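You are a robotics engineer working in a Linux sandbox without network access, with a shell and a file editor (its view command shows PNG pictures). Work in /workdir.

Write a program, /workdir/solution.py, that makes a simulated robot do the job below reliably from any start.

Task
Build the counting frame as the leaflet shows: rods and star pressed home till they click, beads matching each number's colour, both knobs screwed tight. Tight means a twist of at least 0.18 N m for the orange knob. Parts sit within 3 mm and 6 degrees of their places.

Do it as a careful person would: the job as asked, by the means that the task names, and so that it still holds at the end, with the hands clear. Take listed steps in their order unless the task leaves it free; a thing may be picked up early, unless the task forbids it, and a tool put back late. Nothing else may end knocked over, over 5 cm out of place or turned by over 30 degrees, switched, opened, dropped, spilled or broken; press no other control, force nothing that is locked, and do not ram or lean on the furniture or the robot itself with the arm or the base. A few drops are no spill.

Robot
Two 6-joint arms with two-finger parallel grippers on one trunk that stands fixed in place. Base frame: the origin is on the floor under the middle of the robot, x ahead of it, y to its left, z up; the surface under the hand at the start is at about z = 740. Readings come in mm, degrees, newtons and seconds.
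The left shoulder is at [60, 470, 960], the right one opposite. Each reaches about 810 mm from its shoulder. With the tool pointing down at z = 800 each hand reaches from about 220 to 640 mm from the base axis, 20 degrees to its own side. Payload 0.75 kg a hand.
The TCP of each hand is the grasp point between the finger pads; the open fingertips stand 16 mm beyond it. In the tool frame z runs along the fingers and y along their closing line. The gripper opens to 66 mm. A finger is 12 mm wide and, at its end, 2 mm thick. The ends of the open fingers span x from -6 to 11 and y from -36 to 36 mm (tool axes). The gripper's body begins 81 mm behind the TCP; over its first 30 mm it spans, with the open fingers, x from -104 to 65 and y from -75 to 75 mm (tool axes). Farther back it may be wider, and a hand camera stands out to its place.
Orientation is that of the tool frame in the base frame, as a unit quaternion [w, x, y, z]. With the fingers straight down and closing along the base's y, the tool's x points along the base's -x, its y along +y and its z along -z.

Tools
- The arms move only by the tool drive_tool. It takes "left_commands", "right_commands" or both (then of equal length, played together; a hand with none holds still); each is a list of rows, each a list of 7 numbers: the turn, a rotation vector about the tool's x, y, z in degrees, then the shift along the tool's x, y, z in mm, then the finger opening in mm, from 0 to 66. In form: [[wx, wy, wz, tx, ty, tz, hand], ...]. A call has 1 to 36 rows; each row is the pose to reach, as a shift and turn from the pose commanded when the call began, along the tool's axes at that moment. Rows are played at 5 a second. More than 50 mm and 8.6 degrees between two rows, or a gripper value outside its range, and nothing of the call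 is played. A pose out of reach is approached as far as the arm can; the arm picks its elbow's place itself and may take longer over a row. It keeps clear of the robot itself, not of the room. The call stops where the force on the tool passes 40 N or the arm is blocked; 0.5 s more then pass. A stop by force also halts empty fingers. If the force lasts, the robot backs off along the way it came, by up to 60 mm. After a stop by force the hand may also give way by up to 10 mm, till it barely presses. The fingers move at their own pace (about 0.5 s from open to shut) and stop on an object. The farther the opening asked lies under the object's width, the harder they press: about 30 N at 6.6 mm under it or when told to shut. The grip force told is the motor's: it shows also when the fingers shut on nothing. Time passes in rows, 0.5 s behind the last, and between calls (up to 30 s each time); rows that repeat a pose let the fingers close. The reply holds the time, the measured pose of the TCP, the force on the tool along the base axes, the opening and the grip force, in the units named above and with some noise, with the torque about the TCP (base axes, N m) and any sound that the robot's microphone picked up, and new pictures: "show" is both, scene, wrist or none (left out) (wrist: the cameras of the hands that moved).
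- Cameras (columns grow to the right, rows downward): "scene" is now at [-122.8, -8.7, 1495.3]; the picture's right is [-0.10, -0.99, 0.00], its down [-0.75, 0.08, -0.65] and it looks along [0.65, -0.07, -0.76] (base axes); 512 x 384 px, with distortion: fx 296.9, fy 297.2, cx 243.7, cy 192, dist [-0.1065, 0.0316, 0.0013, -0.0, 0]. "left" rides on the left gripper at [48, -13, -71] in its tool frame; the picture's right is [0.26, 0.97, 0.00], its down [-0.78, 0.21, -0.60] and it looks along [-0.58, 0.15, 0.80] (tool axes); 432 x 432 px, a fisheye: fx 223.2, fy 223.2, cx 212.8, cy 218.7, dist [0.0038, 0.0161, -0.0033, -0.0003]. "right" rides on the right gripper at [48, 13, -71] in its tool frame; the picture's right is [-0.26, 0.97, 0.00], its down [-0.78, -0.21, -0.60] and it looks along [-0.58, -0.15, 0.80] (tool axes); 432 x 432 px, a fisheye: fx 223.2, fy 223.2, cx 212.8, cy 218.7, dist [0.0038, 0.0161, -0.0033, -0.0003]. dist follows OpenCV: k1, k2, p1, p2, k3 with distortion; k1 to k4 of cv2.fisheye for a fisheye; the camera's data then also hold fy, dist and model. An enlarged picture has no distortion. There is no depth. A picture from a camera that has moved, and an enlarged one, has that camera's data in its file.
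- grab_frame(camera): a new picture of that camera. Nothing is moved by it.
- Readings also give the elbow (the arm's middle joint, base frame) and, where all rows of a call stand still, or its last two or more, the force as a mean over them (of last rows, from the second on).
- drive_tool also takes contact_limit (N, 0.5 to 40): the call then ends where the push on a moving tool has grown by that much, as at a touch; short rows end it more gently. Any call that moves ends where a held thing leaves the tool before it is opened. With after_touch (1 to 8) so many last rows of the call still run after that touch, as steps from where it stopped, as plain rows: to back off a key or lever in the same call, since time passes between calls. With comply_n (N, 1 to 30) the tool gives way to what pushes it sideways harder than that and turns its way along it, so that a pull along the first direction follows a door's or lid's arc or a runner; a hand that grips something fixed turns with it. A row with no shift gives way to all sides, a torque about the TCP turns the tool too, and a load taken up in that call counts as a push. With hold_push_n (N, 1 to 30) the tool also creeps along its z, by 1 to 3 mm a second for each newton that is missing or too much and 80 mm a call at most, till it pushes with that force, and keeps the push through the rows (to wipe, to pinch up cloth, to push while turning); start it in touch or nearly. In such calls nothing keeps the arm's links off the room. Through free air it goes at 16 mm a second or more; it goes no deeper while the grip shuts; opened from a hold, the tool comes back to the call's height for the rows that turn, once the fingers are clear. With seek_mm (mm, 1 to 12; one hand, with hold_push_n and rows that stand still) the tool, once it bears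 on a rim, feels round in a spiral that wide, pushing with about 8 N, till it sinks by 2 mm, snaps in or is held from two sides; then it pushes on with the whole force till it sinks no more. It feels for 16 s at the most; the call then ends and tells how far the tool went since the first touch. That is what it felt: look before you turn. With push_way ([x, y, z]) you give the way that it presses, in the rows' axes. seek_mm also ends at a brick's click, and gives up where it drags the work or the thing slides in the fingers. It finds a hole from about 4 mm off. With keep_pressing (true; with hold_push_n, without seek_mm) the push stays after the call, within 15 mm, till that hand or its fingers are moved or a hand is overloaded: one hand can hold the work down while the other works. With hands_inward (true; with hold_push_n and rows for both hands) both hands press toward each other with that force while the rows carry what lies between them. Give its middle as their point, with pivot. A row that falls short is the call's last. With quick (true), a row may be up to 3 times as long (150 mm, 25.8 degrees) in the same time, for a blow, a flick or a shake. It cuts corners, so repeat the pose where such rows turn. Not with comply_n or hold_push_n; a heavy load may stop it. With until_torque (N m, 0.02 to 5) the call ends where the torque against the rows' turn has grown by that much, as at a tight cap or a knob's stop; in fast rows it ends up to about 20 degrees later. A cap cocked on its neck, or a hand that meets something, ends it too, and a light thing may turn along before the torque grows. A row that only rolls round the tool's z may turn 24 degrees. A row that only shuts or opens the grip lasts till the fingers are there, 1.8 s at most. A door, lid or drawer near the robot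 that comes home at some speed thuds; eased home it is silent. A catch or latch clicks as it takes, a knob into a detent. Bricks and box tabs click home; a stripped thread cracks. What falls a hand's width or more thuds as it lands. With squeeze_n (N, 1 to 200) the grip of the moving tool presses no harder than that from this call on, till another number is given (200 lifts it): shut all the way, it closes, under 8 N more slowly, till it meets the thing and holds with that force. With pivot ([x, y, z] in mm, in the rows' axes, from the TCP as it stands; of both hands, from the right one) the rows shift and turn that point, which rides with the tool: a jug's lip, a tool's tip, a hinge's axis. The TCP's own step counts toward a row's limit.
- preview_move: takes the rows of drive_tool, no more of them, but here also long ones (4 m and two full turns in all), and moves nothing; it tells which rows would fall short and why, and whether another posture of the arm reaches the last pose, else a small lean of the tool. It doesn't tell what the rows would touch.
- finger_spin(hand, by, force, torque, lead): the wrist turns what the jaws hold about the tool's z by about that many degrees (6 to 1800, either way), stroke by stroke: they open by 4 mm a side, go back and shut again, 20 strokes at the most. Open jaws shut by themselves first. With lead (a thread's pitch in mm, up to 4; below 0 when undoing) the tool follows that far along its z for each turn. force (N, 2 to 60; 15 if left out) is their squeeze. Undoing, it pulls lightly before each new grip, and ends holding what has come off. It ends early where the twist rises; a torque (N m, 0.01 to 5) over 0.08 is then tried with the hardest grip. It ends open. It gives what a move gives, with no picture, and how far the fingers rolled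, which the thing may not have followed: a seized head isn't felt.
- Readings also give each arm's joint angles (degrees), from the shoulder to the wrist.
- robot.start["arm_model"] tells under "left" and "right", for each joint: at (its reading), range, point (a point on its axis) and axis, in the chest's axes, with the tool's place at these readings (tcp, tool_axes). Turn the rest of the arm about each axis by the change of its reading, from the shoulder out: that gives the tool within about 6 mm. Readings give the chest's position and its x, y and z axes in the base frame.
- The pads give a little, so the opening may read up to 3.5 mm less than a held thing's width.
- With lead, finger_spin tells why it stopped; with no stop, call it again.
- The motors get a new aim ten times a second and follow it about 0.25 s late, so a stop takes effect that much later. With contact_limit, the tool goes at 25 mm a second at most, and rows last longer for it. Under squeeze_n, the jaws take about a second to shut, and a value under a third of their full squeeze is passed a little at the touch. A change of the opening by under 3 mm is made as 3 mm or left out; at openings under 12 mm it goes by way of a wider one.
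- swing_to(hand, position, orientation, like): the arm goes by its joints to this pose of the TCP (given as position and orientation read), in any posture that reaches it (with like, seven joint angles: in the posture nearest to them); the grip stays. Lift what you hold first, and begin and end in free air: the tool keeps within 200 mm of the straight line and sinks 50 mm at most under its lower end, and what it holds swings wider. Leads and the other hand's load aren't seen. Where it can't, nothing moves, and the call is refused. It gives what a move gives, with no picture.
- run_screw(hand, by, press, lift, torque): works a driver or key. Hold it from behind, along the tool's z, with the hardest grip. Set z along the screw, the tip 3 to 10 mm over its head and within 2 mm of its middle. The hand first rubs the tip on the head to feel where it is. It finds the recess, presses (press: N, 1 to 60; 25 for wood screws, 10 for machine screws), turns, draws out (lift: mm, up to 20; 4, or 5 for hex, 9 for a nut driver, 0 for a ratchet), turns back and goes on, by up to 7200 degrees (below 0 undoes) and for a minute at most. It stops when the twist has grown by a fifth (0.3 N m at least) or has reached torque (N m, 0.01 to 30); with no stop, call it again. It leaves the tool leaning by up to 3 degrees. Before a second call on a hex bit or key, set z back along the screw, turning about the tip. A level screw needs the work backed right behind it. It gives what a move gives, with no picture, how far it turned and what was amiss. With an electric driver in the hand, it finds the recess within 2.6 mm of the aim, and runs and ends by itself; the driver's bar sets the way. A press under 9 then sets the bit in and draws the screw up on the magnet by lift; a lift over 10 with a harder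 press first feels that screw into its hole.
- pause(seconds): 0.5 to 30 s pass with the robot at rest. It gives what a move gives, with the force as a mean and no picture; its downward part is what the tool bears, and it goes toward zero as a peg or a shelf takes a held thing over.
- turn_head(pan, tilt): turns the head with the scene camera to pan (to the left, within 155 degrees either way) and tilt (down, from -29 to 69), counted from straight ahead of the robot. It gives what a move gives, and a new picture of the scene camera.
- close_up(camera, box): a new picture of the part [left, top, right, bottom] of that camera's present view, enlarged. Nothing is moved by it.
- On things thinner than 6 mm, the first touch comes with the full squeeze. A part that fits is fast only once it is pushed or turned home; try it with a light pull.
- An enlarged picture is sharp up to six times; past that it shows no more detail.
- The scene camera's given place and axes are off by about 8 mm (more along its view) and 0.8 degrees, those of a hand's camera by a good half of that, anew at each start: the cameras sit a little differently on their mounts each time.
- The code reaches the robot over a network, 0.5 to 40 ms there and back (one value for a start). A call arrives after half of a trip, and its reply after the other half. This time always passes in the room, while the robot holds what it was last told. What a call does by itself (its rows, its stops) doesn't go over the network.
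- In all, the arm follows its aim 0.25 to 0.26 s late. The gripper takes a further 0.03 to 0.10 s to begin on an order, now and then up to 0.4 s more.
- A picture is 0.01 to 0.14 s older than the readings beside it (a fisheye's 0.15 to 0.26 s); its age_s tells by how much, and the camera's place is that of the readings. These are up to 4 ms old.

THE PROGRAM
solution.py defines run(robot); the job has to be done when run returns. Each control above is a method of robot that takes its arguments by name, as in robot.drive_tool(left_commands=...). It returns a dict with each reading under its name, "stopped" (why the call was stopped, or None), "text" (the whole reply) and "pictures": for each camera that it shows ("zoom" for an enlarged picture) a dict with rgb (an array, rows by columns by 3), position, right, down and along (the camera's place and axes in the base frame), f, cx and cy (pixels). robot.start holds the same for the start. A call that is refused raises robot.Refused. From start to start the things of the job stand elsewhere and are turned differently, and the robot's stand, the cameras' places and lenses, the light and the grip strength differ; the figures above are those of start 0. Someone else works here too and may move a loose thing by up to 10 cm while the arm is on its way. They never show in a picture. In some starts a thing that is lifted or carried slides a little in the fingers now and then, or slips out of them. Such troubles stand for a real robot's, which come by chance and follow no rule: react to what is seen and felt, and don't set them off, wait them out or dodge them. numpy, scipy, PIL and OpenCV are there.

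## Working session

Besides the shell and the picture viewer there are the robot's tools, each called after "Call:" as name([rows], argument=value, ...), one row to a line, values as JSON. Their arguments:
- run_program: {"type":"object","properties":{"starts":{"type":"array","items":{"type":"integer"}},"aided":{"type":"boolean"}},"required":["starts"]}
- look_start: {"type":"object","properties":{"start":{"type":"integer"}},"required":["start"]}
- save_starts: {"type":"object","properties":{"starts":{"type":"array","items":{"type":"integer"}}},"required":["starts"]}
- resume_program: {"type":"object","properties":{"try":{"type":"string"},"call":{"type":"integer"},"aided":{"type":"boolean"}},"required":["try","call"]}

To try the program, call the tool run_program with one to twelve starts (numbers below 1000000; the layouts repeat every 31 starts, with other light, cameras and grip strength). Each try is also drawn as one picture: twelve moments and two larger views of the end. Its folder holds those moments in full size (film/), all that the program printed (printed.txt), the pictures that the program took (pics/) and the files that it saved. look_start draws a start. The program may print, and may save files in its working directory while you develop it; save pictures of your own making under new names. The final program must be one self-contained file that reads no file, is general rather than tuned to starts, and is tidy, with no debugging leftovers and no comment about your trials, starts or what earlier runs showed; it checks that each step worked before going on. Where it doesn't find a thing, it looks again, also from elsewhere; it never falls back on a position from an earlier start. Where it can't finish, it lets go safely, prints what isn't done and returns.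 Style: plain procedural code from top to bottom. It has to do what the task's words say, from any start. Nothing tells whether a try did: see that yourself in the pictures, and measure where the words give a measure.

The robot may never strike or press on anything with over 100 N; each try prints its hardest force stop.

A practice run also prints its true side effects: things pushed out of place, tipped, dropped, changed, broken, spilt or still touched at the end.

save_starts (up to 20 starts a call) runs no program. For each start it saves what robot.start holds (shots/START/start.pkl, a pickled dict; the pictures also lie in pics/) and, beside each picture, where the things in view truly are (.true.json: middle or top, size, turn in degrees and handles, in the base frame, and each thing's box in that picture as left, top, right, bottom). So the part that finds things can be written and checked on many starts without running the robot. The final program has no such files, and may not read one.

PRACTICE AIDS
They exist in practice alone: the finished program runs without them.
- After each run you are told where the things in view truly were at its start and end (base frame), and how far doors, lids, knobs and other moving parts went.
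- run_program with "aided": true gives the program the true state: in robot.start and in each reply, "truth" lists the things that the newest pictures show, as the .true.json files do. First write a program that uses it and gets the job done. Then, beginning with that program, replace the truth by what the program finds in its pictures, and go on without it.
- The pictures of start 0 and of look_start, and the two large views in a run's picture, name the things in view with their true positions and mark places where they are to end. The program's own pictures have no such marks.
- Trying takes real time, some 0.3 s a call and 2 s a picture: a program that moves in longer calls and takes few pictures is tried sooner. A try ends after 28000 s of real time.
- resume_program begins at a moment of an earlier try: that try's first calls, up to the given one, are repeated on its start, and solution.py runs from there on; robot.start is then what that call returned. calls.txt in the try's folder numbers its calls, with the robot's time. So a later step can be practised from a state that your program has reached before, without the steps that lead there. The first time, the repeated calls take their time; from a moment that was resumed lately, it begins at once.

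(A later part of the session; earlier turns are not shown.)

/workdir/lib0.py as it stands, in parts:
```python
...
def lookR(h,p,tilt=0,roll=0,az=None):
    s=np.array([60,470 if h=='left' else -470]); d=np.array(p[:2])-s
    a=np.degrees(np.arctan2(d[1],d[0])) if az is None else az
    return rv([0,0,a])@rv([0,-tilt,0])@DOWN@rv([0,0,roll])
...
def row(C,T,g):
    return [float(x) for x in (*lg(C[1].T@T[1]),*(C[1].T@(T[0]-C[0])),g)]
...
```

View /workdir/view/a.png

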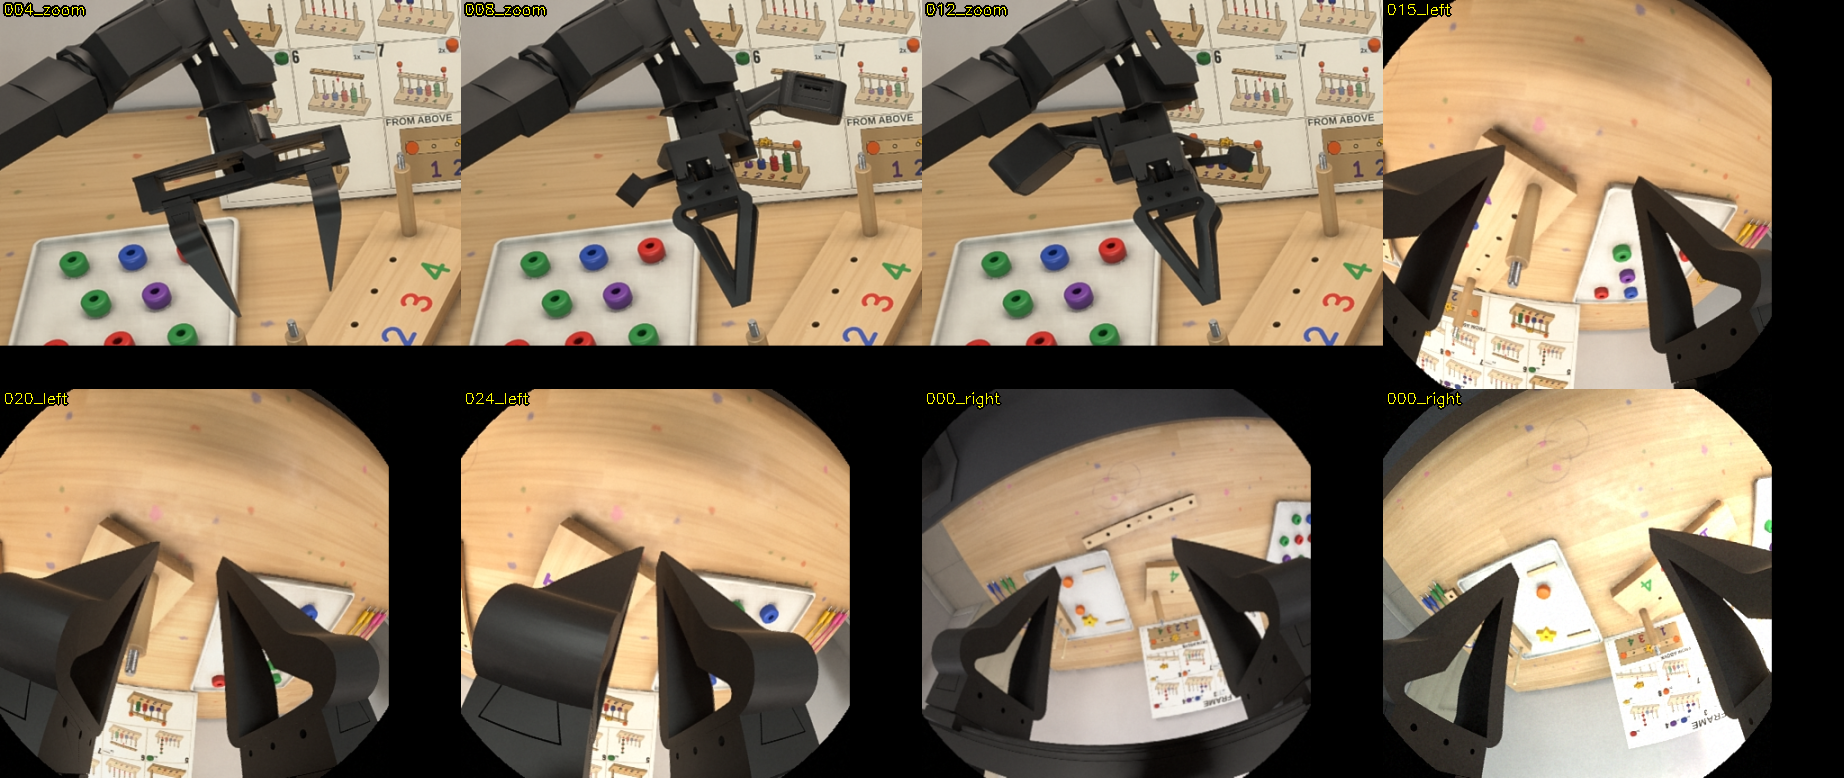

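```bash
cd /workdir; cat > src/a_geometry.py <<'E'
"""Builds the counting frame of the leaflet with two soft arms that are guided by their cameras.

Lengths are in mm and angles in degrees. A pose is a 4 x 4 matrix in the robot's base frame; a step
is six numbers: a shift and a rotation vector along the base axes.
"""
import itertools
from types import SimpleNamespace as Record

import cv2
import numpy as np
from scipy.spatial.transform import Rotation

TABLE = 740.0
UP = np.array([0.0, 0.0, 1.0])


class Stuck(Exception):
    """A step of the job can't be finished."""


# ---------------------------------------------------------------- geometry

def unit(vectors):
    vectors = np.asarray(vectors, float)
    return vectors / (np.linalg.norm(vectors, axis=-1, keepdims=True) + 1e-12)


def length(vectors):
    return np.linalg.norm(vectors, axis=-1)


def wrap(angle, period=360.0):
    return (angle + period / 2) % period - period / 2


def bearing(vector):
    return np.degrees(np.arctan2(vector[1], vector[0]))


def level(angle):
    """The level unit vector with this bearing."""
    return np.array([np.cos(np.radians(angle)), np.sin(np.radians(angle)), 0.0])


def turn(vector):
    return cv2.Rodrigues(np.radians(np.asarray(vector, float)))[0]


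def turn_of(axes):
    return np.degrees(Rotation.from_matrix(axes[..., :3, :3]).as_rotvec())


def frame(position, axes=None, yaw=0.0):
    pose = np.eye(4)
    pose[:3, :3] = turn(UP * yaw) if axes is None else axes
    pose[:3, 3] = position
    return pose


def inverse(pose):
    return np.linalg.inv(pose)


def carry(pose, points):
    return np.asarray(points, float) @ pose[:3, :3].T + pose[:3, 3]


def shifted(pose, shift):
    return frame(pose[:3, 3] + shift, pose[:3, :3])


def stepped(pose, step):
    return frame(pose[:3, 3] + step[:3], turn(step[3:]) @ pose[:3, :3])


def step_between(start, end):
    spin = end[..., :3, :3] @ np.swapaxes(start[..., :3, :3], -1, -2)
    return np.concatenate([end[..., :3, 3] - start[..., :3, 3], turn_of(spin)], -1)


def yaw_of(pose):
    return bearing(pose[:3, 0])


def tool_axes(heading, tilt=0.0, roll=0.0):
    """Fingers down, then tilted outward along the heading, then rolled about themselves."""
    return turn(UP * heading) @ turn([0, 180 - tilt, 0]) @ turn(UP * roll)


# ---------------------------------------------------------------- the arms' kinematics

UPPER_ARM, FOREARM, HAND = np.array([60.0, 0.0, 300.0]), 300.0, 200.0
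JOINT_AXES = (2, 1, 1, 2, 1, 2)
JOINT_RANGE = np.array([[-170, 170], [-100, 66], [26, 170], [-165, 165], [14, 121], [-168, 168]])
USUAL_JOINTS = np.array([0.0, 30.0, 70.0, 0.0, 70.0, 0.0])


def links(arm, joints):
    """The frames of the six joints and of the tool; the joints may be a stack of postures."""
    angles = np.radians(joints)
    offsets = (arm.shoulder, 0, UPPER_ARM, UP * FOREARM, 0, 0, UP * HAND)
    frames = []
    for index, offset in enumerate(offsets):
        link = np.broadcast_to(np.eye(4), angles.shape[:-1] + (4, 4)).copy()
        link[..., :3, 3] = offset
        if index < 6:
            a, b = (JOINT_AXES[index] + 1) % 3, (JOINT_AXES[index] + 2) % 3
            link[..., a, a] = link[..., b, b] = np.cos(angles[..., index])
            link[..., b, a] = np.sin(angles[..., index])
            link[..., a, b] = -link[..., b, a]
        frames.append(frames[-1] @ link if frames else link)
    return frames


def forward(arm, joints):
    return links(arm, joints)[-1]


def backward(arm, pose):
    """The joints for a pose with the elbow up; a pose that is too far gives a stretched arm."""
    wrist = pose[:3, 3] - pose[:3, 2] * HAND - arm.shoulder
    upper, crook = length(UPPER_ARM), np.arctan2(UPPER_ARM[0], UPPER_ARM[2])
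    bend = np.arccos(np.clip((wrist @ wrist - upper ** 2 - FOREARM ** 2) / (2 * upper * FOREARM), -1, 1))
    lean = np.arctan2(length(wrist[:2]), wrist[2]) - np.arctan2(FOREARM * np.sin(bend), upper + FOREARM * np.cos(bend))
    rest = (turn(UP * bearing(wrist)) @ turn([0, np.degrees(lean + bend), 0])).T @ pose[:3, :3]
    return np.degrees([np.arctan2(wrist[1], wrist[0]), lean - crook, bend + crook, np.arctan2(rest[1, 2], rest[0, 2]),
                       np.arccos(np.clip(rest[2, 2], -1, 1)), np.arctan2(rest[2, 1], -rest[2, 0])])


def jacobian(arm, joints, point):
    """The step of a point that rides with the tool, for one degree of each joint."""
    frames = links(arm, joints)
    axes = np.array([frames[index][:3, axis] for index, axis in enumerate(JOINT_AXES)])
    levers = point - np.array([link[:3, 3] for link in frames[:6]])
    return np.vstack([np.radians(np.cross(axes, levers)).T, axes.T])


def joint_errors(joints, error):
    """True minus read joint angles: an offset, a part that grows with the angle, and sag."""
    lean = np.radians(np.cumsum(joints[..., [1, 2, 4]], -1))
    wrong = error[:6] + error[6:12] * np.radians(joints - USUAL_JOINTS)
    wrong[..., [1, 2, 4]] += error[12:15] * (np.sin(lean) - [0.5, 1.0, 0.0])
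    return wrong


def true_tool(arm, joints):
    return forward(arm, joints + joint_errors(joints, arm.error))


def joints_for(arm, pose):
    """The joint readings at which the tool truly has this pose."""
    true = backward(arm, pose)
    return true - joint_errors(true - joint_errors(true, arm.error), arm.error)


def room_in_joints(arm, pose):
    """How many degrees the joints stay within their range at this pose; below 0 it is out of reach."""
    joints = joints_for(arm, pose)
    return min(np.min(joints - JOINT_RANGE[:, 0]), np.min(JOINT_RANGE[:, 1] - joints))
E
cat > src/b_motion.py <<'E'


# ---------------------------------------------------------------- moving

CAMERA_PLACE = np.array([48.0, 13.0, -71.0])
OPEN, SHUT = 66.0, 0.0
STIFFNESS = np.array([2.5, 4.0, 5.5, 1.2, 2.3, 0.6])


def read_pose(reply, side):
    w, x, y, z = reply[side + '_orientation']
    return frame(reply[side + '_position'], Rotation.from_quat([x, y, z, w]).as_matrix())


def picture_pose(picture):
    axes = np.array([picture['right'], picture['down'], picture['along']], float).T
    return frame(picture['position'], Rotation.from_matrix(axes).as_matrix())


def new_arm(robot, side):
    start, sign = robot.start, 1 if side == 'left' else -1
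    tool, camera = read_pose(start, side), picture_pose(start['pictures'][side])
    mount = frame(CAMERA_PLACE * [1, -sign, 1], tool[:3, :3].T @ camera[:3, :3])
    shoulder = np.add(start['chest position'], start['arm_model'][side]['point'][1]).round()
    arm = Record(robot=robot, side=side, sign=sign, shoulder=shoulder, mount=mount, error=np.zeros(21),
                 bias=tool[:3, 3] - (camera @ inverse(mount))[:3, 3], lens=start['pictures'][side],
                 balance=np.ones(3), command=tool, opening=OPEN)
    note(arm, start)
    return arm


def note(arm, reply):
    """Keeps what a reply tells about the arm."""
    arm.reply = reply
    arm.joints = backward(arm, shifted(read_pose(reply, arm.side), -arm.bias))
    arm.tool = true_tool(arm, arm.joints)
    arm.width = reply[arm.side + '_opening']
    arm.force = np.array(reply[arm.side + '_ft_force'])


def droop(arm, joints):
    """How far each joint hangs under its command, and how far friction holds it back either way."""
    frames = links(arm, joints)
    reach = length(0.7 * frames[4][:2, 3] + 0.3 * frames[6][:2, 3] - arm.shoulder[:2])
    hang = np.array([0.0, 0.0033 * reach - 0.13, 0.33, 0.0, 0.05, 0.0])
    return hang, np.array([0.15, 0.4 + 0.52 * hang[1], 0.42, 0.2, 0.28, 0.15])


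def play(arm, commands, opening=None, **options):
    """Commands these joint postures, one a row, with rows put in where a step is too long."""
    arm.opening = arm.opening if opening is None else opening
    poses = [arm.command]
    for joints in commands:
        last = poses[-1]
        step = step_between(last, forward(arm, joints))
        count = int(max(length(step[:3]) / 48, length(step[3:]) / 8.3)) + 1
        poses += [stepped(last, step * (index + 1) / count) for index in range(count)]
    for first in range(1, len(poses), 36):
        moves = [inverse(arm.command) @ pose for pose in poses[first:first + 36]]
        rows = [[*map(float, turn_of(move)), *map(float, move[:3, 3]), float(arm.opening)] for move in moves]
        reply = arm.robot.drive_tool(**{arm.side + '_commands': rows}, **options)
        note(arm, reply)
        if reply['stopped']:
            arm.command = forward(arm, arm.joints)
            return reply['stopped']
        arm.command = poses[first + len(moves) - 1]
    return None


def rest_command(arm, joints):
    """The command under which the arm stays at these joints without straining."""
    return joints - droop(arm, joints)[0]


def follow(arm, path, opening=None, **options):
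    """Moves through these joint postures, with each joint led by its friction."""
    commands, last = [], arm.joints
    for joints in path:
        hang, friction = droop(arm, joints)
        commands.append(joints - hang + friction * np.clip((joints - last) / 0.1, -1, 1))
        last = joints
    return play(arm, commands + [commands[-1], rest_command(arm, last)], opening, **options)


def line(arm, *poses, speed=25.0, opening=None, **options):
    """Moves the tool straight from pose to pose, by this many mm a row."""
    path, last = [], arm.tool
    for pose in poses:
        step = step_between(last, pose)
        count = int(max(length(step[:3]) / speed, length(step[3:]) / 6.0)) + 1
        path += [joints_for(arm, stepped(last, step * (index + 1) / count)) for index in range(count)]
        last = pose
    return follow(arm, path, opening, **options)


def swing(arm, pose):
    """Goes to a pose by the joints, in free air."""
    joints = rest_command(arm, joints_for(arm, pose))
    arm.command = forward(arm, joints)
    x, y, z, w = Rotation.from_matrix(arm.command[:3, :3]).as_quat()
    like = np.insert(joints * [-arm.sign, 1, 1, -arm.sign, 1, -arm.sign], 2, 0.0)
    note(arm, arm.robot.swing_to(hand=arm.side, position=arm.command[:3, 3].tolist(),
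                                 orientation=[float(w), float(x), float(y), float(z)], like=like.tolist()))


def park(arm):
    swing(arm, frame([250, arm.sign * 430, TABLE + 320], tool_axes(0)))
E
cat > src/c_vision.py <<'E'


# ---------------------------------------------------------------- pictures

def camera_pose(job, camera):
    """Where a camera truly is."""
    if camera is job.scene:
        return camera.given @ stepped(np.eye(4), camera.error)
    return stepped_mount(camera, camera.tool, camera.error)


def stepped_mount(arm, tool, error):
    return tool @ stepped(arm.mount, error[15:])


def look(job, camera, points, margin=0.0):
    """An enlarged picture that takes in these points and a margin in mm round them."""
    lens, local = camera.lens, carry(inverse(camera_pose(job, camera)), np.reshape(points, (-1, 3)))
    off_axis = np.arctan2(length(local[:, :2]), local[:, 2])
    radius = off_axis if lens.get('model') == 'fisheye' else np.tan(off_axis) * (1 + lens['dist'][0] * np.tan(off_axis) ** 2 / 2)
    pixels = unit(local[:, :2]) * radius[:, None] * lens['f'] + [lens['cx'], lens['cy']]
    border = (margin / length(local) * lens['f'])[:, None]
    size = np.array(lens['rgb'].shape[1::-1])
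    low = np.clip((pixels - border).min(0), 0, size - 24)
    high = np.clip((pixels + border).max(0), low + 24, size)
    name = 'scene' if camera is job.scene else camera.side
    picture = job.robot.close_up(camera=name, box=[*map(int, low), *map(int, high)])['pictures']['zoom']
    return new_view(job, camera, picture)


def new_view(job, camera, picture):
    view = Record(camera=camera, raw=picture['rgb'], focal=picture['f'], centre=np.array([picture['cx'], picture['cy']]), joints=None)
    if camera is not job.scene:
        camera.joints = view.joints = backward(camera, picture_pose(picture) @ inverse(camera.mount))
        camera.tool = view.tool = true_tool(camera, view.joints)
    view.pose = camera_pose(job, camera)
    return view


def project(view, points):
    local = carry(inverse(view.pose), points)
    return local[..., :2] / np.maximum(local[..., 2:], 1.0) * view.focal + view.centre


def on_level(view, pixels, height):
    """Where the rays through these pixels meet a level plane."""
    flat = (np.reshape(pixels, (-1, 2)) - view.centre) / view.focal
    rays = np.c_[flat, np.ones(len(flat))] @ view.pose[:3, :3].T
    return view.pose[:3, 3] + rays * ((height - view.pose[2, 3]) / np.minimum(rays[:, 2], -1e-3))[:, None]
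E
cat > build.sh <<'E'
#!/bin/bash
# build.sh [exp-file]: concatenates src into solution.py (and core.py for offline use)
cd /workdir; cat src/[a-y]_*.py > core.py
if [ -n "$1" ]; then cat core.py exp/dev.py "$@" > solution.py; else cat core.py src/z_run.py > solution.py; fi
E
chmod +x build.sh
cat > exp/dev.py <<'E'


import pickle, time
np.set_printoptions(precision=2, suppress=True, linewidth=200)
def truth(reply, name): return [t for t in reply.get('truth', []) if name in t['name']]
E
cat > exp/e2.py <<'E'
def eye_pose(arm, target, distance, axes):
    way = unit(axes @ [-0.15, 0.04 * arm.sign, 1])
    return frame(target - way * distance - axes @ arm.mount[:3, 3], axes)

def run(robot):
    T = robot.start['truth']; T = T['things'] if isinstance(T, dict) else T
    job = Record(robot=robot, left=new_arm(robot, 'left'), right=new_arm(robot, 'right'))
    park(job.left); park(job.right)
    r = robot.turn_head(pan=0, tilt=50); pic = r['pictures']['scene']
    job.scene = Record(lens=pic, given=picture_pose(pic), error=np.zeros(6), balance=np.ones(3))
    D = dict(truth=[T, r.get('truth')], scene=pic, views=[])
    def keep(tag, v): D['views'].append(dict(tag=tag, raw=v.raw, focal=v.focal, centre=v.centre, pose=v.pose, joints=v.joints))
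    for y in (340, 0, -340):
        keep('tile', look(job, job.scene, [[x, y + d, z] for x in (380, 700) for d in (-190, 190) for z in (740, 800)] + [[680, y - 150, 880]] * (y < 0)))
    for y in (200, -200): keep('tile', look(job, job.scene, [[x, y + d, 740] for x in (220, 420) for d in (-230, 230)]))
    b = [t for t in T if 'base' in t['name']][0]; B = frame([*b['centre'][:2], 765], yaw=b['yaw'])
    pts = carry(B, [[u, v, 0] for u in (-90, 90) for v in (-50, 25)]); mid = pts.mean(0)
    keep('base', look(job, job.scene, pts, 30))
    for arm in (job.left, job.right):
        s = arm.sign; D[arm.side] = dict(mount=arm.mount, bias=arm.bias, shoulder=arm.shoulder)
        for head, tilt, roll, dist in ((-40, 25, 0, 330), (-5, 32, 70, 320), (-85, 35, -70, 320), (-45, 52, 0, 480), (-15, 42, -40, 430)):
            P = eye_pose(arm, mid, dist, tool_axes(s * head, tilt, s * roll))
            while room_in_joints(arm, P) < 3 and tilt < 60:
                tilt += 3; P = eye_pose(arm, mid, dist, tool_axes(s * head, tilt, s * roll))
            print(arm.side, P[:3, 3], tilt, joints_for(arm, P))
            if room_in_joints(arm, P) < 0: continue
            swing(arm, P); keep(arm.side, look(job, arm, pts, 45))
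        park(arm)
    D['mounts'] = 0
    pickle.dump(D, open('d.pkl', 'wb'))
E
./build.sh exp/e2.py; python3 - <<'E'
import pickle
from core import *
np.set_printoptions(precision=2,suppress=True)
import lib0
rb=Record(start=pickle.load(open('shots/0/start.pkl','rb')))
for s in('left','right'):
    a=new_arm(rb,s); print(a.shoulder,a.bias,a.joints,lib0.joints(rb.start,s),step_between(forward(a,a.joints),read_pose(rb.start,s)))
print(tool_axes(30,20,10)-lib0.lookR('left',[0,0,0],20,10,30))
print(rb.start['pictures']['scene'].keys(),rb.start['pictures']['scene']['model'])
def eye_pose(arm, target, distance, axes):
    way = unit(axes @ [-0.15, 0.04 * arm.sign, 1])
    return frame(target - way * distance - axes @ arm.mount[:3, 3], axes)
arm=new_arm(rb,'left');s=1
for mid in ([500,60,765],[560,-100,765],[600,100,765]):
  for head, tilt, roll, dist in ((-40, 25, 0, 330), (-5, 32, 70, 320), (-85, 35, -70, 320), (-45, 52, 0, 480), (-15, 42, -40, 430)):
    P = eye_pose(arm, mid, dist, tool_axes(s * head, tilt, s * roll))
    while room_in_joints(arm, P) < 3 and tilt < 60:
        tilt += 3; P = eye_pose(arm, mid, dist, tool_axes(s * head, tilt, s * roll))
    print(P[:3,3],tilt,joints_for(arm,P))
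E
```

```text
[ 60. 470. 960.] [ 1.03 -0.73 -0.39] [-50.73  10.1   80.51  -0.05  89.88 -50.73] [-50.7  10.5  80.1  -0.   90.  -50.6] [ 1.03 -0.73 -0.39  0.    0.    0.  ]
[  60. -470.  960.] [-0.17  1.02 -1.04] [60.29 15.51 68.18 -0.09 96.93 60.05] [60.3 15.7 68.1  0.  96.8 60.1] [-0.17  1.02 -1.04 -0.    0.    0.  ]
[[ 0.  0.  0.]
 [ 0.  0.  0.]
 [-0.  0.  0.]]
dict_keys(['position', 'right', 'down', 'along', 'f', 'cx', 'cy', 'fy', 'dist', 'model', 'age_s', 'rgb']) radial
[416.75 129.8  995.81] 25 [-44.39  10.97  91.74   2.34  52.37  -5.41]
[370.96  70.87 973.23] 32 [-62.22  18.53  87.43  31.17  59.39   0.09]
[488.38 200.28 965.79] 35 [-20.38  20.32  87.32 -36.27  61.15   9.42]
[260.97 290.59 995.07] 52 [-37.21 -45.58 153.97 -17.54  20.76  21.28]
[ 261.04  110.39 1021.66] 42 [ -77.55   -2.42  110.28   44.1    58.57 -121.85]
[467.61 -22.53 989.81] 28 [-52.16  43.02  41.63   6.12  68.   -13.08]
[390.65 -85.6  941.76] 44 [-70.52  53.36  37.64  41.52  72.52  -2.56]
[548.38  40.28 965.79] 35 [-33.4   52.78  30.35 -27.71  75.19 -16.41]
[298.41 153.14 940.29] 61 [ -59.29   -5.89  145.16  146.47   23.01 -155.66]
[ 321.04  -49.61 1021.66] 42 [ -74.8    30.29   63.24   38.73   67.56 -108.96]
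[516.75 169.8  995.81] 25 [-32.1   21.43  76.29  -3.95  57.55   9.29]
[470.96 110.87 973.23] 32 [-48.89  23.04  80.4   26.52  55.35  14.95]
[588.38 240.28 965.79] 35 [-12.55  38.15  57.44 -34.41  75.41   8.68]
[360.97 330.59 995.07] 52 [ -8.4  -25.41 142.91 -61.61  32.29  81.98]
[ 361.04  150.39 1021.66] 42 [ -58.92   -2.44  110.29   39.68   46.64 -105.25]
```

```bash
cd /workdir; sed -i 's/\[-165, 165\], \[14, 121\]/[-110, 110], [14, 121]/' src/a_geometry.py; ./build.sh exp/e2.py
```

```text
(no output)
```

Call:
run_program(starts=[3,7,8,10,12,14,16,17], aided=true)

```text
start 3: the program ran to its end; ended at 26 s after 29 calls; force stops 0; side effects: none; picture: runs/014_start3/film.png
truly, at the start (base frame, mm): counting frame base middle [517.0, -68.0, 813.0], turned 145.0 degrees; purple bead middle [580.0, 236.0, 754.0], turned 95.0 degrees; blue bead middle [461.0, 293.0, 754.0], turned -90.0 degrees; blue bead middle [659.0, 260.0, 754.0], turned -90.0 degrees; red bead middle [508.0, 254.0, 754.0], turned 74.0 degrees; red bead middle [659.0, 194.0, 754.0], turned -90.0 degrees; red bead middle [527.0, 326.0, 754.0], turned -90.0 degrees; green bead middle [461.0, 227.0, 754.0], turned -90.0 degrees; green bead middle [659.0, 326.0, 754.0], turned -90.0 degrees; green bead middle [527.0, 194.0, 754.0], turned -90.0 degrees; green bead middle [593.0, 293.0, 754.0], turned -90.0 degrees; top rail middle [560.0, -330.0, 763.0], turned 0.0 degrees; bead rod middle [485.0, -478.0, 812.0], turned -90.0 degrees; bead rod middle [535.0, -478.0, 812.0], turned -90.0 degrees; bead rod middle [585.0, -478.0, 812.0], turned -90.0 degrees; bead rod middle [635.0, -478.0, 812.0], turned -90.0 degrees
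truly, at the end (base frame, mm): counting frame base middle [517.0, -68.0, 813.0], turned 145.0 degrees; purple bead middle [580.0, 236.0, 754.0], turned 95.0 degrees; blue bead middle [461.0, 293.0, 754.0], turned -90.0 degrees; blue bead middle [659.0, 260.0, 754.0], turned -90.0 degrees; red bead middle [508.0, 254.0, 754.0], turned 74.0 degrees; red bead middle [659.0, 194.0, 754.0], turned -90.0 degrees; red bead middle [527.0, 326.0, 754.0], turned -90.0 degrees; green bead middle [461.0, 227.0, 754.0], turned -90.0 degrees; green bead middle [659.0, 326.0, 754.0], turned -90.0 degrees; green bead middle [527.0, 194.0, 754.0], turned -90.0 degrees; green bead middle [593.0, 293.0, 754.0], turned -90.0 degrees; top rail middle [560.0, -330.0, 763.0], turned 0.0 degrees; bead rod middle [485.0, -478.0, 812.0], turned -90.0 degrees; bead rod middle [535.0, -478.0, 812.0], turned -90.0 degrees; bead rod middle [585.0, -478.0, 812.0], turned -90.0 degrees; bead rod middle [635.0, -478.0, 812.0], turned -90.0 degrees
left [440.92  12.04 995.81] 25 [-51.93  32.75  57.79   5.53  65.04 -13.18]
left [395.13 -46.89 973.23] 32 [-65.67  46.07  40.51  28.19  77.96   7.15]
left [512.55  82.52 965.79] 35 [-31.69  35.42  62.25 -30.98  63.32  -7.2 ]
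left [262.58 195.38 940.29] 61 [ -62.4   -16.01  155.38  140.52   24.3  -151.75]
left [ 285.21   -7.37 1021.66] 42 [ -77.77   19.68   80.29   41.23   64.52 -115.96]
right [ 440.92 -127.56  995.81] 25 [42.34 14.55 86.64 -1.23 53.83  2.85]
right [395.13 -68.63 973.23] 32 [ 59.66  21.11  83.45 -30.16  59.34  -3.4 ]
right [ 512.55 -198.04  965.79] 35 [19.61 24.74 80.27 35.57 63.71 -8.36]
right [ 285.14 -288.35  995.07] 52 [ 31.7  -39.6  151.36  32.23  19.87 -38.95]
right [ 285.21 -108.15 1021.66] 42 [ 73.66  -0.95 108.54 -43.45  56.2  118.46]

start 7: the program ran to its end; ended at 26 s after 29 calls; force stops 0; side effects: none; picture: runs/014_start7/film.png
truly, at the start (base frame, mm): counting frame base middle [554.0, -99.0, 813.0], turned -83.0 degrees; purple bead middle [593.0, 227.0, 754.0], turned -90.0 degrees; blue bead middle [461.0, 293.0, 754.0], turned -90.0 degrees; blue bead middle [659.0, 260.0, 754.0], turned -90.0 degrees; red bead middle [520.0, 240.0, 754.0], turned -12.0 degrees; red bead middle [659.0, 194.0, 754.0], turned -90.0 degrees; red bead middle [527.0, 326.0, 754.0], turned -90.0 degrees; green bead middle [461.0, 227.0, 754.0], turned -90.0 degrees; green bead middle [659.0, 326.0, 754.0], turned -90.0 degrees; green bead middle [527.0, 194.0, 754.0], turned -90.0 degrees; green bead middle [587.0, 306.0, 754.0], turned -100.0 degrees; top rail middle [561.0, -339.0, 763.0], turned -3.0 degrees; bead rod middle [479.0, -483.0, 812.0], turned -93.0 degrees; bead rod middle [529.0, -486.0, 812.0], turned -93.0 degrees; bead rod middle [579.0, -488.0, 812.0], turned -93.0 degrees; orange knob middle [468.0, -409.0, 757.0], turned -93.0 degrees
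truly, at the end (base frame, mm): counting frame base middle [554.0, -99.0, 813.0], turned -83.0 degrees; purple bead middle [593.0, 227.0, 754.0], turned -90.0 degrees; blue bead middle [461.0, 293.0, 754.0], turned -90.0 degrees; blue bead middle [659.0, 260.0, 754.0], turned -90.0 degrees; red bead middle [520.0, 240.0, 754.0], turned -12.0 degrees; red bead middle [659.0, 194.0, 754.0], turned -90.0 degrees; red bead middle [527.0, 326.0, 754.0], turned -90.0 degrees; green bead middle [461.0, 227.0, 754.0], turned -90.0 degrees; green bead middle [659.0, 326.0, 754.0], turned -90.0 degrees; green bead middle [527.0, 194.0, 754.0], turned -90.0 degrees; green bead middle [587.0, 306.0, 754.0], turned -100.0 degrees; top rail middle [561.0, -339.0, 763.0], turned -3.0 degrees; bead rod middle [479.0, -483.0, 812.0], turned -93.0 degrees; bead rod middle [529.0, -486.0, 812.0], turned -93.0 degrees; bead rod middle [579.0, -488.0, 812.0], turned -93.0 degrees; bead rod middle [629.0, -491.0, 812.0], turned -93.0 degrees
left [458.35 -30.73 995.81] 25 [-53.23  48.25  29.81   5.68  77.58 -13.25]
left [381.69 -86.95 950.41] 41 [-70.71  54.16  33.11  37.95  76.49   0.56]
left [529.98  39.76 965.79] 35 [-34.49  46.21  42.77 -28.2   69.51 -14.53]
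left [280.   152.62 940.29] 61 [ -63.56   -7.32  146.77  138.51   24.85 -150.5 ]
left [ 302.63  -50.14 1021.66] 42 [ -76.86   29.35   64.81   39.4    68.36 -111.11]
right [ 458.35 -170.32  995.81] 25 [36.33 11.99 90.32  1.95 52.76 -4.5 ]
right [ 412.55 -111.4   973.23] 32 [ 54.74  16.18  90.99 -29.69  54.72  -6.73]
right [ 529.98 -240.8   965.79] 35 [ 14.03  25.58  78.91  36.    67.29 -12.84]
right [ 302.56 -331.11  995.07] 52 [ 11.82 -39.51 151.31  52.86  32.75 -69.92]
right [ 302.63 -150.91 1021.66] 42 [ 68.27  -7.26 115.7  -42.84  52.07 114.56]

start 8: the program ran to its end; ended at 26 s after 29 calls; force stops 0; side effects: none; picture: runs/014_start8/film.png
truly, at the start (base frame, mm): counting frame base middle [553.0, 83.0, 813.0], turned -65.0 degrees; purple bead middle [593.0, 377.0, 754.0], turned -90.0 degrees; blue bead middle [461.0, 443.0, 754.0], turned -90.0 degrees; blue bead middle [659.0, 410.0, 754.0], turned -90.0 degrees; red bead middle [527.0, 410.0, 754.0], turned -90.0 degrees; red bead middle [659.0, 344.0, 754.0], turned -90.0 degrees; red bead middle [527.0, 476.0, 754.0], turned -90.0 degrees; green bead middle [461.0, 377.0, 754.0], turned -90.0 degrees; green bead middle [659.0, 476.0, 754.0], turned -90.0 degrees; green bead middle [527.0, 344.0, 754.0], turned -90.0 degrees; green bead middle [593.0, 443.0, 754.0], turned -90.0 degrees; top rail middle [559.0, -411.0, 752.0], turned 179.0 degrees; bead rod middle [485.0, -328.0, 812.0], turned -90.0 degrees; bead rod middle [535.0, -328.0, 812.0], turned -90.0 degrees; bead rod middle [585.0, -328.0, 812.0], turned -90.0 degrees; bead rod middle [635.0, -328.0, 812.0], turned -90.0 degrees
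truly, at the end (base frame, mm): counting frame base middle [553.0, 83.0, 813.0], turned -65.0 degrees; purple bead middle [593.0, 377.0, 754.0], turned -90.0 degrees; blue bead middle [461.0, 443.0, 754.0], turned -90.0 degrees; blue bead middle [659.0, 410.0, 754.0], turned -90.0 degrees; red bead middle [527.0, 410.0, 754.0], turned -90.0 degrees; red bead middle [659.0, 344.0, 754.0], turned -90.0 degrees; red bead middle [527.0, 476.0, 754.0], turned -90.0 degrees; green bead middle [461.0, 377.0, 754.0], turned -90.0 degrees; green bead middle [659.0, 476.0, 754.0], turned -90.0 degrees; green bead middle [527.0, 344.0, 754.0], turned -90.0 degrees; green bead middle [593.0, 443.0, 754.0], turned -90.0 degrees; top rail middle [559.0, -411.0, 752.0], turned 179.0 degrees; bead rod middle [485.0, -328.0, 812.0], turned -90.0 degrees; bead rod middle [535.0, -328.0, 812.0], turned -90.0 degrees; bead rod middle [585.0, -328.0, 812.0], turned -90.0 degrees; bead rod middle [635.0, -328.0, 812.0], turned -90.0 degrees
left [458.42 147.51 995.81] 25 [-38.79  14.61  86.55  -0.63  53.84   1.47]
left [412.63  88.59 973.23] 32 [-56.42  19.66  85.71  29.57  57.09   6.11]
left [530.05 218.   965.79] 35 [-16.67  26.79  76.92 -35.56  66.43  10.09]
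left [302.64 308.3  995.07] 52 [-20.96 -37.77 150.45 -47.86  25.65  60.25]
left [ 302.71  128.11 1021.66] 42 [ -69.74   -3.38  111.38   42.93   53.34 -115.47]
right [458.42   7.92 995.81] 25 [51.77 40.52 44.12 -5.24 70.9  12.41]
right [401.95  65.91 966.17] 35 [ 66.59  52.83  30.16 -30.8   80.15  -7.62]
right [530.05 -62.56 965.79] 35 [32.51 42.14 50.26 29.51 67.47 10.9 ]
right [ 280.08 -175.43  940.29] 61 [  60.57  -10.93  150.6  -144.44   23.81  154.51]
right [ 302.71   27.33 1021.66] 42 [ 76.22  24.45  72.82 -40.1   65.57 112.74]

start 10: the program ran to its end; ended at 23 s after 27 calls; force stops 0; side effects: none; picture: runs/014_start10/film.png
truly, at the start (base frame, mm): counting frame base middle [527.0, -12.0, 813.0], turned -89.0 degrees; purple bead middle [566.0, 298.0, 754.0], turned -92.0 degrees; blue bead middle [436.0, 368.0, 754.0], turned -92.0 degrees; blue bead middle [633.0, 328.0, 754.0], turned -92.0 degrees; red bead middle [501.0, 333.0, 754.0], turned -92.0 degrees; red bead middle [631.0, 263.0, 754.0], turned -92.0 degrees; red bead middle [503.0, 399.0, 754.0], turned -92.0 degrees; green bead middle [434.0, 302.0, 754.0], turned -92.0 degrees; green bead middle [635.0, 394.0, 754.0], turned -92.0 degrees; green bead middle [499.0, 267.0, 754.0], turned -92.0 degrees; green bead middle [568.0, 364.0, 754.0], turned -92.0 degrees; top rail middle [560.0, -280.0, 763.0], turned 0.0 degrees; bead rod middle [485.0, -428.0, 812.0], turned -90.0 degrees; bead rod middle [535.0, -428.0, 812.0], turned -90.0 degrees; bead rod middle [585.0, -428.0, 812.0], turned -90.0 degrees; bead rod middle [635.0, -428.0, 812.0], turned -90.0 degrees
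truly, at the end (base frame, mm): counting frame base middle [527.0, -12.0, 813.0], turned -89.0 degrees; purple bead middle [566.0, 298.0, 754.0], turned -92.0 degrees; blue bead middle [436.0, 368.0, 754.0], turned -92.0 degrees; blue bead middle [633.0, 328.0, 754.0], turned -92.0 degrees; red bead middle [501.0, 333.0, 754.0], turned -92.0 degrees; red bead middle [631.0, 263.0, 754.0], turned -92.0 degrees; red bead middle [503.0, 399.0, 754.0], turned -92.0 degrees; green bead middle [434.0, 302.0, 754.0], turned -92.0 degrees; green bead middle [635.0, 394.0, 754.0], turned -92.0 degrees; green bead middle [499.0, 267.0, 754.0], turned -92.0 degrees; green bead middle [568.0, 364.0, 754.0], turned -92.0 degrees; top rail middle [560.0, -280.0, 763.0], turned 0.0 degrees; bead rod middle [485.0, -428.0, 812.0], turned -90.0 degrees; bead rod middle [535.0, -428.0, 812.0], turned -90.0 degrees; bead rod middle [585.0, -428.0, 812.0], turned -90.0 degrees; bead rod middle [635.0, -428.0, 812.0], turned -90.0 degrees
left [431.25  57.58 995.81] 25 [-49.44  23.22  73.48   4.65  58.68 -10.99]
left [385.46  -1.34 973.23] 32 [-64.55  33.05  63.82  29.43  68.4    3.  ]
left [502.89 128.06 965.79] 35 [-27.74  28.59  73.94 -33.38  61.28  -0.56]
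left [252.91 240.93 940.29] 61 [ -56.7   -26.46  163.08  148.51   19.85 -155.78]
left [ 275.54   38.17 1021.66] 42 [ -77.75   10.87   93.22   42.63   61.44 -119.02]
right [431.25 -82.01 995.81] 25 [47.43 19.47 79.3  -3.76 56.47  8.82]
right [385.46 -23.09 973.23] 32 [ 63.33  28.18  72.05 -29.87  64.89  -2.34]
right [ 502.89 -152.5   965.79] 35 [25.15 26.39 77.58 34.36 61.49 -2.74]
right [ 252.91 -265.36  940.29] 61 [  49.47  -32.21  166.25 -165.2    15.46  167.88]
right [ 275.54  -62.61 1021.66] 42 [ 76.97   6.53  99.12 -43.12  59.78 119.62]

start 12: the program ran to its end; ended at 24 s after 27 calls; force stops 0; side effects: none; picture: runs/014_start12/film.png
truly, at the start (base frame, mm): counting frame base middle [508.0, -14.0, 813.0], turned -162.0 degrees; purple bead middle [600.0, 202.0, 754.0], turned -109.0 degrees; blue bead middle [461.0, 293.0, 754.0], turned -90.0 degrees; blue bead middle [659.0, 260.0, 754.0], turned -90.0 degrees; red bead middle [527.0, 260.0, 754.0], turned -90.0 degrees; red bead middle [659.0, 194.0, 754.0], turned -90.0 degrees; red bead middle [527.0, 326.0, 754.0], turned -90.0 degrees; green bead middle [461.0, 227.0, 754.0], turned -90.0 degrees; green bead middle [659.0, 326.0, 754.0], turned -90.0 degrees; green bead middle [527.0, 194.0, 754.0], turned -90.0 degrees; green bead middle [593.0, 293.0, 754.0], turned -90.0 degrees; top rail middle [560.0, -330.0, 763.0], turned 0.0 degrees; bead rod middle [485.0, -478.0, 812.0], turned -90.0 degrees; bead rod middle [535.0, -478.0, 812.0], turned -90.0 degrees; bead rod middle [585.0, -478.0, 812.0], turned -90.0 degrees; bead rod middle [635.0, -478.0, 812.0], turned -90.0 degrees
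truly, at the end (base frame, mm): counting frame base middle [508.0, -14.0, 813.0], turned -162.0 degrees; purple bead middle [600.0, 202.0, 754.0], turned -109.0 degrees; blue bead middle [461.0, 293.0, 754.0], turned -90.0 degrees; blue bead middle [659.0, 260.0, 754.0], turned -90.0 degrees; red bead middle [527.0, 260.0, 754.0], turned -90.0 degrees; red bead middle [659.0, 194.0, 754.0], turned -90.0 degrees; red bead middle [527.0, 326.0, 754.0], turned -90.0 degrees; green bead middle [461.0, 227.0, 754.0], turned -90.0 degrees; green bead middle [659.0, 326.0, 754.0], turned -90.0 degrees; green bead middle [527.0, 194.0, 754.0], turned -90.0 degrees; green bead middle [593.0, 293.0, 754.0], turned -90.0 degrees; top rail middle [560.0, -330.0, 763.0], turned 0.0 degrees; bead rod middle [485.0, -478.0, 812.0], turned -90.0 degrees; bead rod middle [535.0, -478.0, 812.0], turned -90.0 degrees; bead rod middle [585.0, -478.0, 812.0], turned -90.0 degrees; bead rod middle [635.0, -478.0, 812.0], turned -90.0 degrees
left [420.89  67.68 995.81] 25 [-49.6   20.25  78.11   4.82  57.04 -11.34]
left [375.1    8.76 973.23] 32 [-65.13  29.99  69.03  29.99  66.82   1.31]
left [492.52 138.17 965.79] 35 [-27.24  25.8   78.55 -34.05  60.03   1.06]
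left [242.55 251.03 940.29] 61 [ -58.29  -30.51  165.38  141.96   19.05 -150.05]
left [ 265.17   48.28 1021.66] 42 [ -78.9     8.68   96.24   43.09   61.59 -120.6 ]
right [420.89 -71.91 995.81] 25 [49.26 19.61 79.1  -4.67 56.67 10.97]
right [375.1  -12.99 973.23] 32 [ 64.93  29.16  70.42 -30.07  66.24  -1.19]
right [ 492.52 -142.39  965.79] 35 [26.79 25.43 79.16 34.23 60.08 -1.63]
right [ 242.55 -255.26  940.29] 61 [  57.12  -31.61  165.95 -143.81   18.12  151.13]
right [ 265.17  -52.5  1021.66] 42 [ 78.79   7.92  97.26 -43.18  61.32 120.71]

start 14: the program ran to its end; ended at 30 s after 31 calls; force stops 0; side effects: none; picture: runs/014_start14/film.png
truly, at the start (base frame, mm): counting frame base middle [536.0, 103.0, 813.0], turned -126.0 degrees; purple bead middle [591.0, 398.0, 754.0], turned 10.0 degrees; blue bead middle [461.0, 443.0, 754.0], turned -90.0 degrees; blue bead middle [659.0, 410.0, 754.0], turned -90.0 degrees; red bead middle [507.0, 407.0, 754.0], turned -15.0 degrees; red bead middle [659.0, 344.0, 754.0], turned -90.0 degrees; red bead middle [527.0, 476.0, 754.0], turned -90.0 degrees; green bead middle [461.0, 377.0, 754.0], turned -90.0 degrees; green bead middle [659.0, 476.0, 754.0], turned -90.0 degrees; green bead middle [527.0, 344.0, 754.0], turned -90.0 degrees; green bead middle [583.0, 462.0, 754.0], turned 76.0 degrees; top rail middle [503.0, -116.0, 764.0], turned -117.0 degrees; bead rod middle [480.0, -328.0, 812.0], turned -90.0 degrees; bead rod middle [530.0, -328.0, 812.0], turned -90.0 degrees; bead rod middle [580.0, -328.0, 812.0], turned -90.0 degrees; bead rod middle [629.0, -328.0, 812.0], turned -90.0 degrees
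truly, at the end (base frame, mm): counting frame base middle [536.0, 103.0, 813.0], turned -126.0 degrees; purple bead middle [591.0, 398.0, 754.0], turned 10.0 degrees; blue bead middle [461.0, 443.0, 754.0], turned -90.0 degrees; blue bead middle [659.0, 410.0, 754.0], turned -90.0 degrees; red bead middle [507.0, 407.0, 754.0], turned -15.0 degrees; red bead middle [659.0, 344.0, 754.0], turned -90.0 degrees; red bead middle [527.0, 476.0, 754.0], turned -90.0 degrees; green bead middle [461.0, 377.0, 754.0], turned -90.0 degrees; green bead middle [659.0, 476.0, 754.0], turned -90.0 degrees; green bead middle [527.0, 344.0, 754.0], turned -90.0 degrees; green bead middle [583.0, 462.0, 754.0], turned 76.0 degrees; top rail middle [503.0, -116.0, 764.0], turned -117.0 degrees; bead rod middle [480.0, -328.0, 812.0], turned -90.0 degrees; bead rod middle [530.0, -328.0, 812.0], turned -90.0 degrees; bead rod middle [580.0, -328.0, 812.0], turned -90.0 degrees; bead rod middle [629.0, -328.0, 812.0], turned -90.0 degrees
left [442.64 180.14 995.81] 25 [-36.53   8.58  95.04  -1.87  51.44   4.31]
left [396.85 121.22 973.23] 32 [-55.74  13.11  95.49  30.49  53.96   4.83]
left [514.27 250.63 965.79] 35 [-13.31  22.21  84.33 -36.57  66.05  14.77]
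left [286.85 340.93 995.07] 52 [ -8.68 -44.32 153.46 -51.33  36.71  69.4 ]
left [ 286.92  160.74 1021.66] 42 [ -70.42   -9.98  118.56   43.36   53.37 -116.55]
right [442.64  40.55 995.81] 25 [55.13 47.56 31.11 -6.5  77.17 15.22]
right [356.54  95.95 941.76] 44 [ 74.06  53.15  38.06 -42.26  74.74   5.45]
right [514.27 -29.93 965.79] 35 [36.25 43.81 47.21 27.96 66.87 15.18]
right [ 286.85 -120.24  995.07] 52 [ 64.16 -10.62 130.12 -56.79  18.01  67.53]
right [ 286.92   59.96 1021.66] 42 [ 78.85  30.84  62.32 -39.61  70.4  112.06]

start 16: the program ran to its end; ended at 23 s after 27 calls; force stops 0; side effects: none; picture: runs/014_start16/film.png
truly, at the start (base frame, mm): counting frame base middle [527.0, -33.0, 813.0], turned 50.0 degrees; purple bead middle [574.0, 273.0, 754.0], turned -89.0 degrees; blue bead middle [441.0, 337.0, 754.0], turned -89.0 degrees; blue bead middle [639.0, 308.0, 754.0], turned -89.0 degrees; red bead middle [507.0, 305.0, 754.0], turned -89.0 degrees; red bead middle [641.0, 242.0, 754.0], turned -89.0 degrees; red bead middle [506.0, 371.0, 754.0], turned -89.0 degrees; green bead middle [442.0, 271.0, 754.0], turned -89.0 degrees; green bead middle [638.0, 374.0, 754.0], turned -89.0 degrees; green bead middle [509.0, 239.0, 754.0], turned -89.0 degrees; green bead middle [576.0, 362.0, 754.0], turned 78.0 degrees; top rail middle [533.0, -212.0, 757.0], turned -179.0 degrees; bead rod middle [485.0, -428.0, 812.0], turned -90.0 degrees; bead rod middle [535.0, -428.0, 812.0], turned -90.0 degrees; bead rod middle [585.0, -428.0, 812.0], turned -90.0 degrees; bead rod middle [635.0, -428.0, 812.0], turned -90.0 degrees
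truly, at the end (base frame, mm): counting frame base middle [527.0, -33.0, 813.0], turned 50.0 degrees; purple bead middle [574.0, 273.0, 754.0], turned -89.0 degrees; blue bead middle [441.0, 337.0, 754.0], turned -89.0 degrees; blue bead middle [639.0, 308.0, 754.0], turned -89.0 degrees; red bead middle [507.0, 305.0, 754.0], turned -89.0 degrees; red bead middle [641.0, 242.0, 754.0], turned -89.0 degrees; red bead middle [506.0, 371.0, 754.0], turned -89.0 degrees; green bead middle [442.0, 271.0, 754.0], turned -89.0 degrees; green bead middle [638.0, 374.0, 754.0], turned -89.0 degrees; green bead middle [509.0, 239.0, 754.0], turned -89.0 degrees; green bead middle [576.0, 362.0, 754.0], turned 78.0 degrees; top rail middle [533.0, -212.0, 757.0], turned -179.0 degrees; bead rod middle [485.0, -428.0, 812.0], turned -90.0 degrees; bead rod middle [535.0, -428.0, 812.0], turned -90.0 degrees; bead rod middle [585.0, -428.0, 812.0], turned -90.0 degrees; bead rod middle [635.0, -428.0, 812.0], turned -90.0 degrees
left [453.33  28.76 995.81] 25 [-49.66  31.45  60.     4.53  63.94 -10.76]
left [407.53 -30.16 973.23] 32 [-63.76  42.63  46.84  28.05  74.51   7.48]
left [524.96  99.25 965.79] 35 [-29.41  35.95  61.33 -31.52  64.83  -5.28]
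left [274.98 212.11 940.29] 61 [ -55.77  -17.7   156.81  153.79   21.73 -160.7 ]
left [ 297.61    9.35 1021.66] 42 [ -75.73   17.07   84.25   41.3    62.18 -115.27]
right [ 453.33 -110.83  995.81] 25 [42.85 18.51 80.77 -1.46 55.76  3.41]
right [407.53 -51.91 973.23] 32 [ 59.38  25.15  77.01 -29.42  61.29  -5.03]
right [ 524.96 -181.32  965.79] 35 [20.97 28.21 74.58 34.75 64.77 -5.73]
right [ 274.98 -294.18  940.29] 61 [  29.73  -32.65  166.47  135.49   19.19 -144.67]
right [ 297.61  -91.42 1021.66] 42 [ 72.51   2.57 104.23 -42.89  56.02 116.85]

start 17: the program ran to its end; ended at 27 s after 31 calls; force stops 0; side effects: none; picture: runs/014_start17/film.png
truly, at the start (base frame, mm): counting frame base middle [503.0, 41.0, 813.0], turned -84.0 degrees; purple bead middle [583.0, 323.0, 754.0], turned -93.0 degrees; blue bead middle [454.0, 395.0, 754.0], turned -93.0 degrees; blue bead middle [650.0, 352.0, 754.0], turned -93.0 degrees; red bead middle [518.0, 359.0, 754.0], turned -93.0 degrees; red bead middle [647.0, 286.0, 754.0], turned -93.0 degrees; red bead middle [522.0, 425.0, 754.0], turned -93.0 degrees; green bead middle [451.0, 329.0, 754.0], turned -93.0 degrees; green bead middle [653.0, 418.0, 754.0], turned -93.0 degrees; green bead middle [515.0, 293.0, 754.0], turned -93.0 degrees; green bead middle [586.0, 389.0, 754.0], turned -93.0 degrees; top rail middle [511.0, -451.0, 761.0], turned -13.0 degrees; bead rod middle [485.0, -378.0, 812.0], turned -90.0 degrees; bead rod middle [535.0, -378.0, 812.0], turned -90.0 degrees; bead rod middle [585.0, -378.0, 812.0], turned -90.0 degrees; bead rod middle [635.0, -378.0, 812.0], turned -90.0 degrees
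truly, at the end (base frame, mm): counting frame base middle [503.0, 41.0, 813.0], turned -84.0 degrees; purple bead middle [583.0, 323.0, 754.0], turned -93.0 degrees; blue bead middle [454.0, 395.0, 754.0], turned -93.0 degrees; blue bead middle [650.0, 352.0, 754.0], turned -93.0 degrees; red bead middle [518.0, 359.0, 754.0], turned -93.0 degrees; red bead middle [647.0, 286.0, 754.0], turned -93.0 degrees; red bead middle [522.0, 425.0, 754.0], turned -93.0 degrees; green bead middle [451.0, 329.0, 754.0], turned -93.0 degrees; green bead middle [653.0, 418.0, 754.0], turned -93.0 degrees; green bead middle [515.0, 293.0, 754.0], turned -93.0 degrees; green bead middle [586.0, 389.0, 754.0], turned -93.0 degrees; top rail middle [511.0, -451.0, 761.0], turned -13.0 degrees; bead rod middle [485.0, -378.0, 812.0], turned -90.0 degrees; bead rod middle [535.0, -378.0, 812.0], turned -90.0 degrees; bead rod middle [585.0, -378.0, 812.0], turned -90.0 degrees; bead rod middle [635.0, -378.0, 812.0], turned -90.0 degrees
left [407.32 109.49 995.81] 25 [-47.3   12.46  89.65   3.85  53.13  -8.93]
left [361.53  50.57 973.23] 32 [-64.47  21.15  83.39  31.21  61.74  -1.19]
left [478.95 179.97 965.79] 35 [-23.26  20.09  87.67 -35.93  59.44   6.96]
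left [251.54 270.28 995.07] 52 [-47.78 -43.62 153.17   6.89  18.61  -8.24]
left [ 251.61   90.08 1021.66] 42 [ -79.77    0.82  106.4    44.06   60.5  -123.1 ]
right [407.32 -30.1  995.81] 25 [53.76 24.64 71.22 -6.67 59.95 15.87]
right [361.53  28.82 973.23] 32 [ 68.19  36.89  57.14 -29.7   72.66  -1.15]
right [ 478.95 -100.59  965.79] 35 [31.96 27.15 76.33 32.62 58.24  3.95]
right [ 251.54 -190.89  995.07] 52 [ 64.47 -26.7  143.82 -51.45  19.62  62.05]
right [ 251.61  -10.69 1021.66] 42 [ 81.65  15.1   87.17 -42.52  65.35 120.78]
```

```bash
cd /workdir; ls runs
```

```text
002_start1
003_start0
005_start0
006_start0
006_start1
007_start0
008_start0
009_start0
010_start0
011_start0
012_start0
013_start0
014_start10
014_start12
014_start14
014_start16
014_start17
014_start3
014_start7
014_start8
```

```bash
cd /workdir
cat > tools/dv.py <<'E'
import pickle, cv2, numpy as np
from core import *
np.set_printoptions(precision=2,suppress=True,linewidth=200)
def montage(ims,cols,out='view/a.png',sc=1.0,tags=None):
    H=max(i.shape[0] for i in ims); W=max(i.shape[1] for i in ims); t=[]
    for k,i in enumerate(ims):
        c=np.zeros((H,W,3),np.uint8); c[:i.shape[0],:i.shape[1]]=np.clip(i,0,255)
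        if sc!=1: c=cv2.resize(c,None,fx=sc,fy=sc,interpolation=cv2.INTER_CUBIC if sc>1 else cv2.INTER_AREA)
        if tags: cv2.putText(c,str(tags[k]),(3,12),0,0.45,(0,0,0),3); cv2.putText(c,str(tags[k]),(3,12),0,0.45,(255,255,0),1)
        t.append(c)
    while len(t)%cols: t.append(np.zeros_like(t[0]))
    cv2.imwrite(out,np.vstack([np.hstack(t[i:i+cols]) for i in range(0,len(t),cols)])[:,:,::-1])
S14=(3,7,8,10,12,14,16,17)
def d14(s): return pickle.load(open(f'runs/014_start{s}/d.pkl','rb'))
E
python3 - <<'E'
import sys; sys.path.insert(0,'tools')
from dv import *
ims=[];tags=[]
for s in S14:
    V=d14(s)['views']
    for v in (V[0],V[1],V[2],V[7],V[-2]): ims.append(v['raw']); tags.append(f"{s} {v['tag']} f{v['focal']:.0f}")
montage(ims,5,sc=0.55,tags=tags)
E
```

```text
(no output)
```

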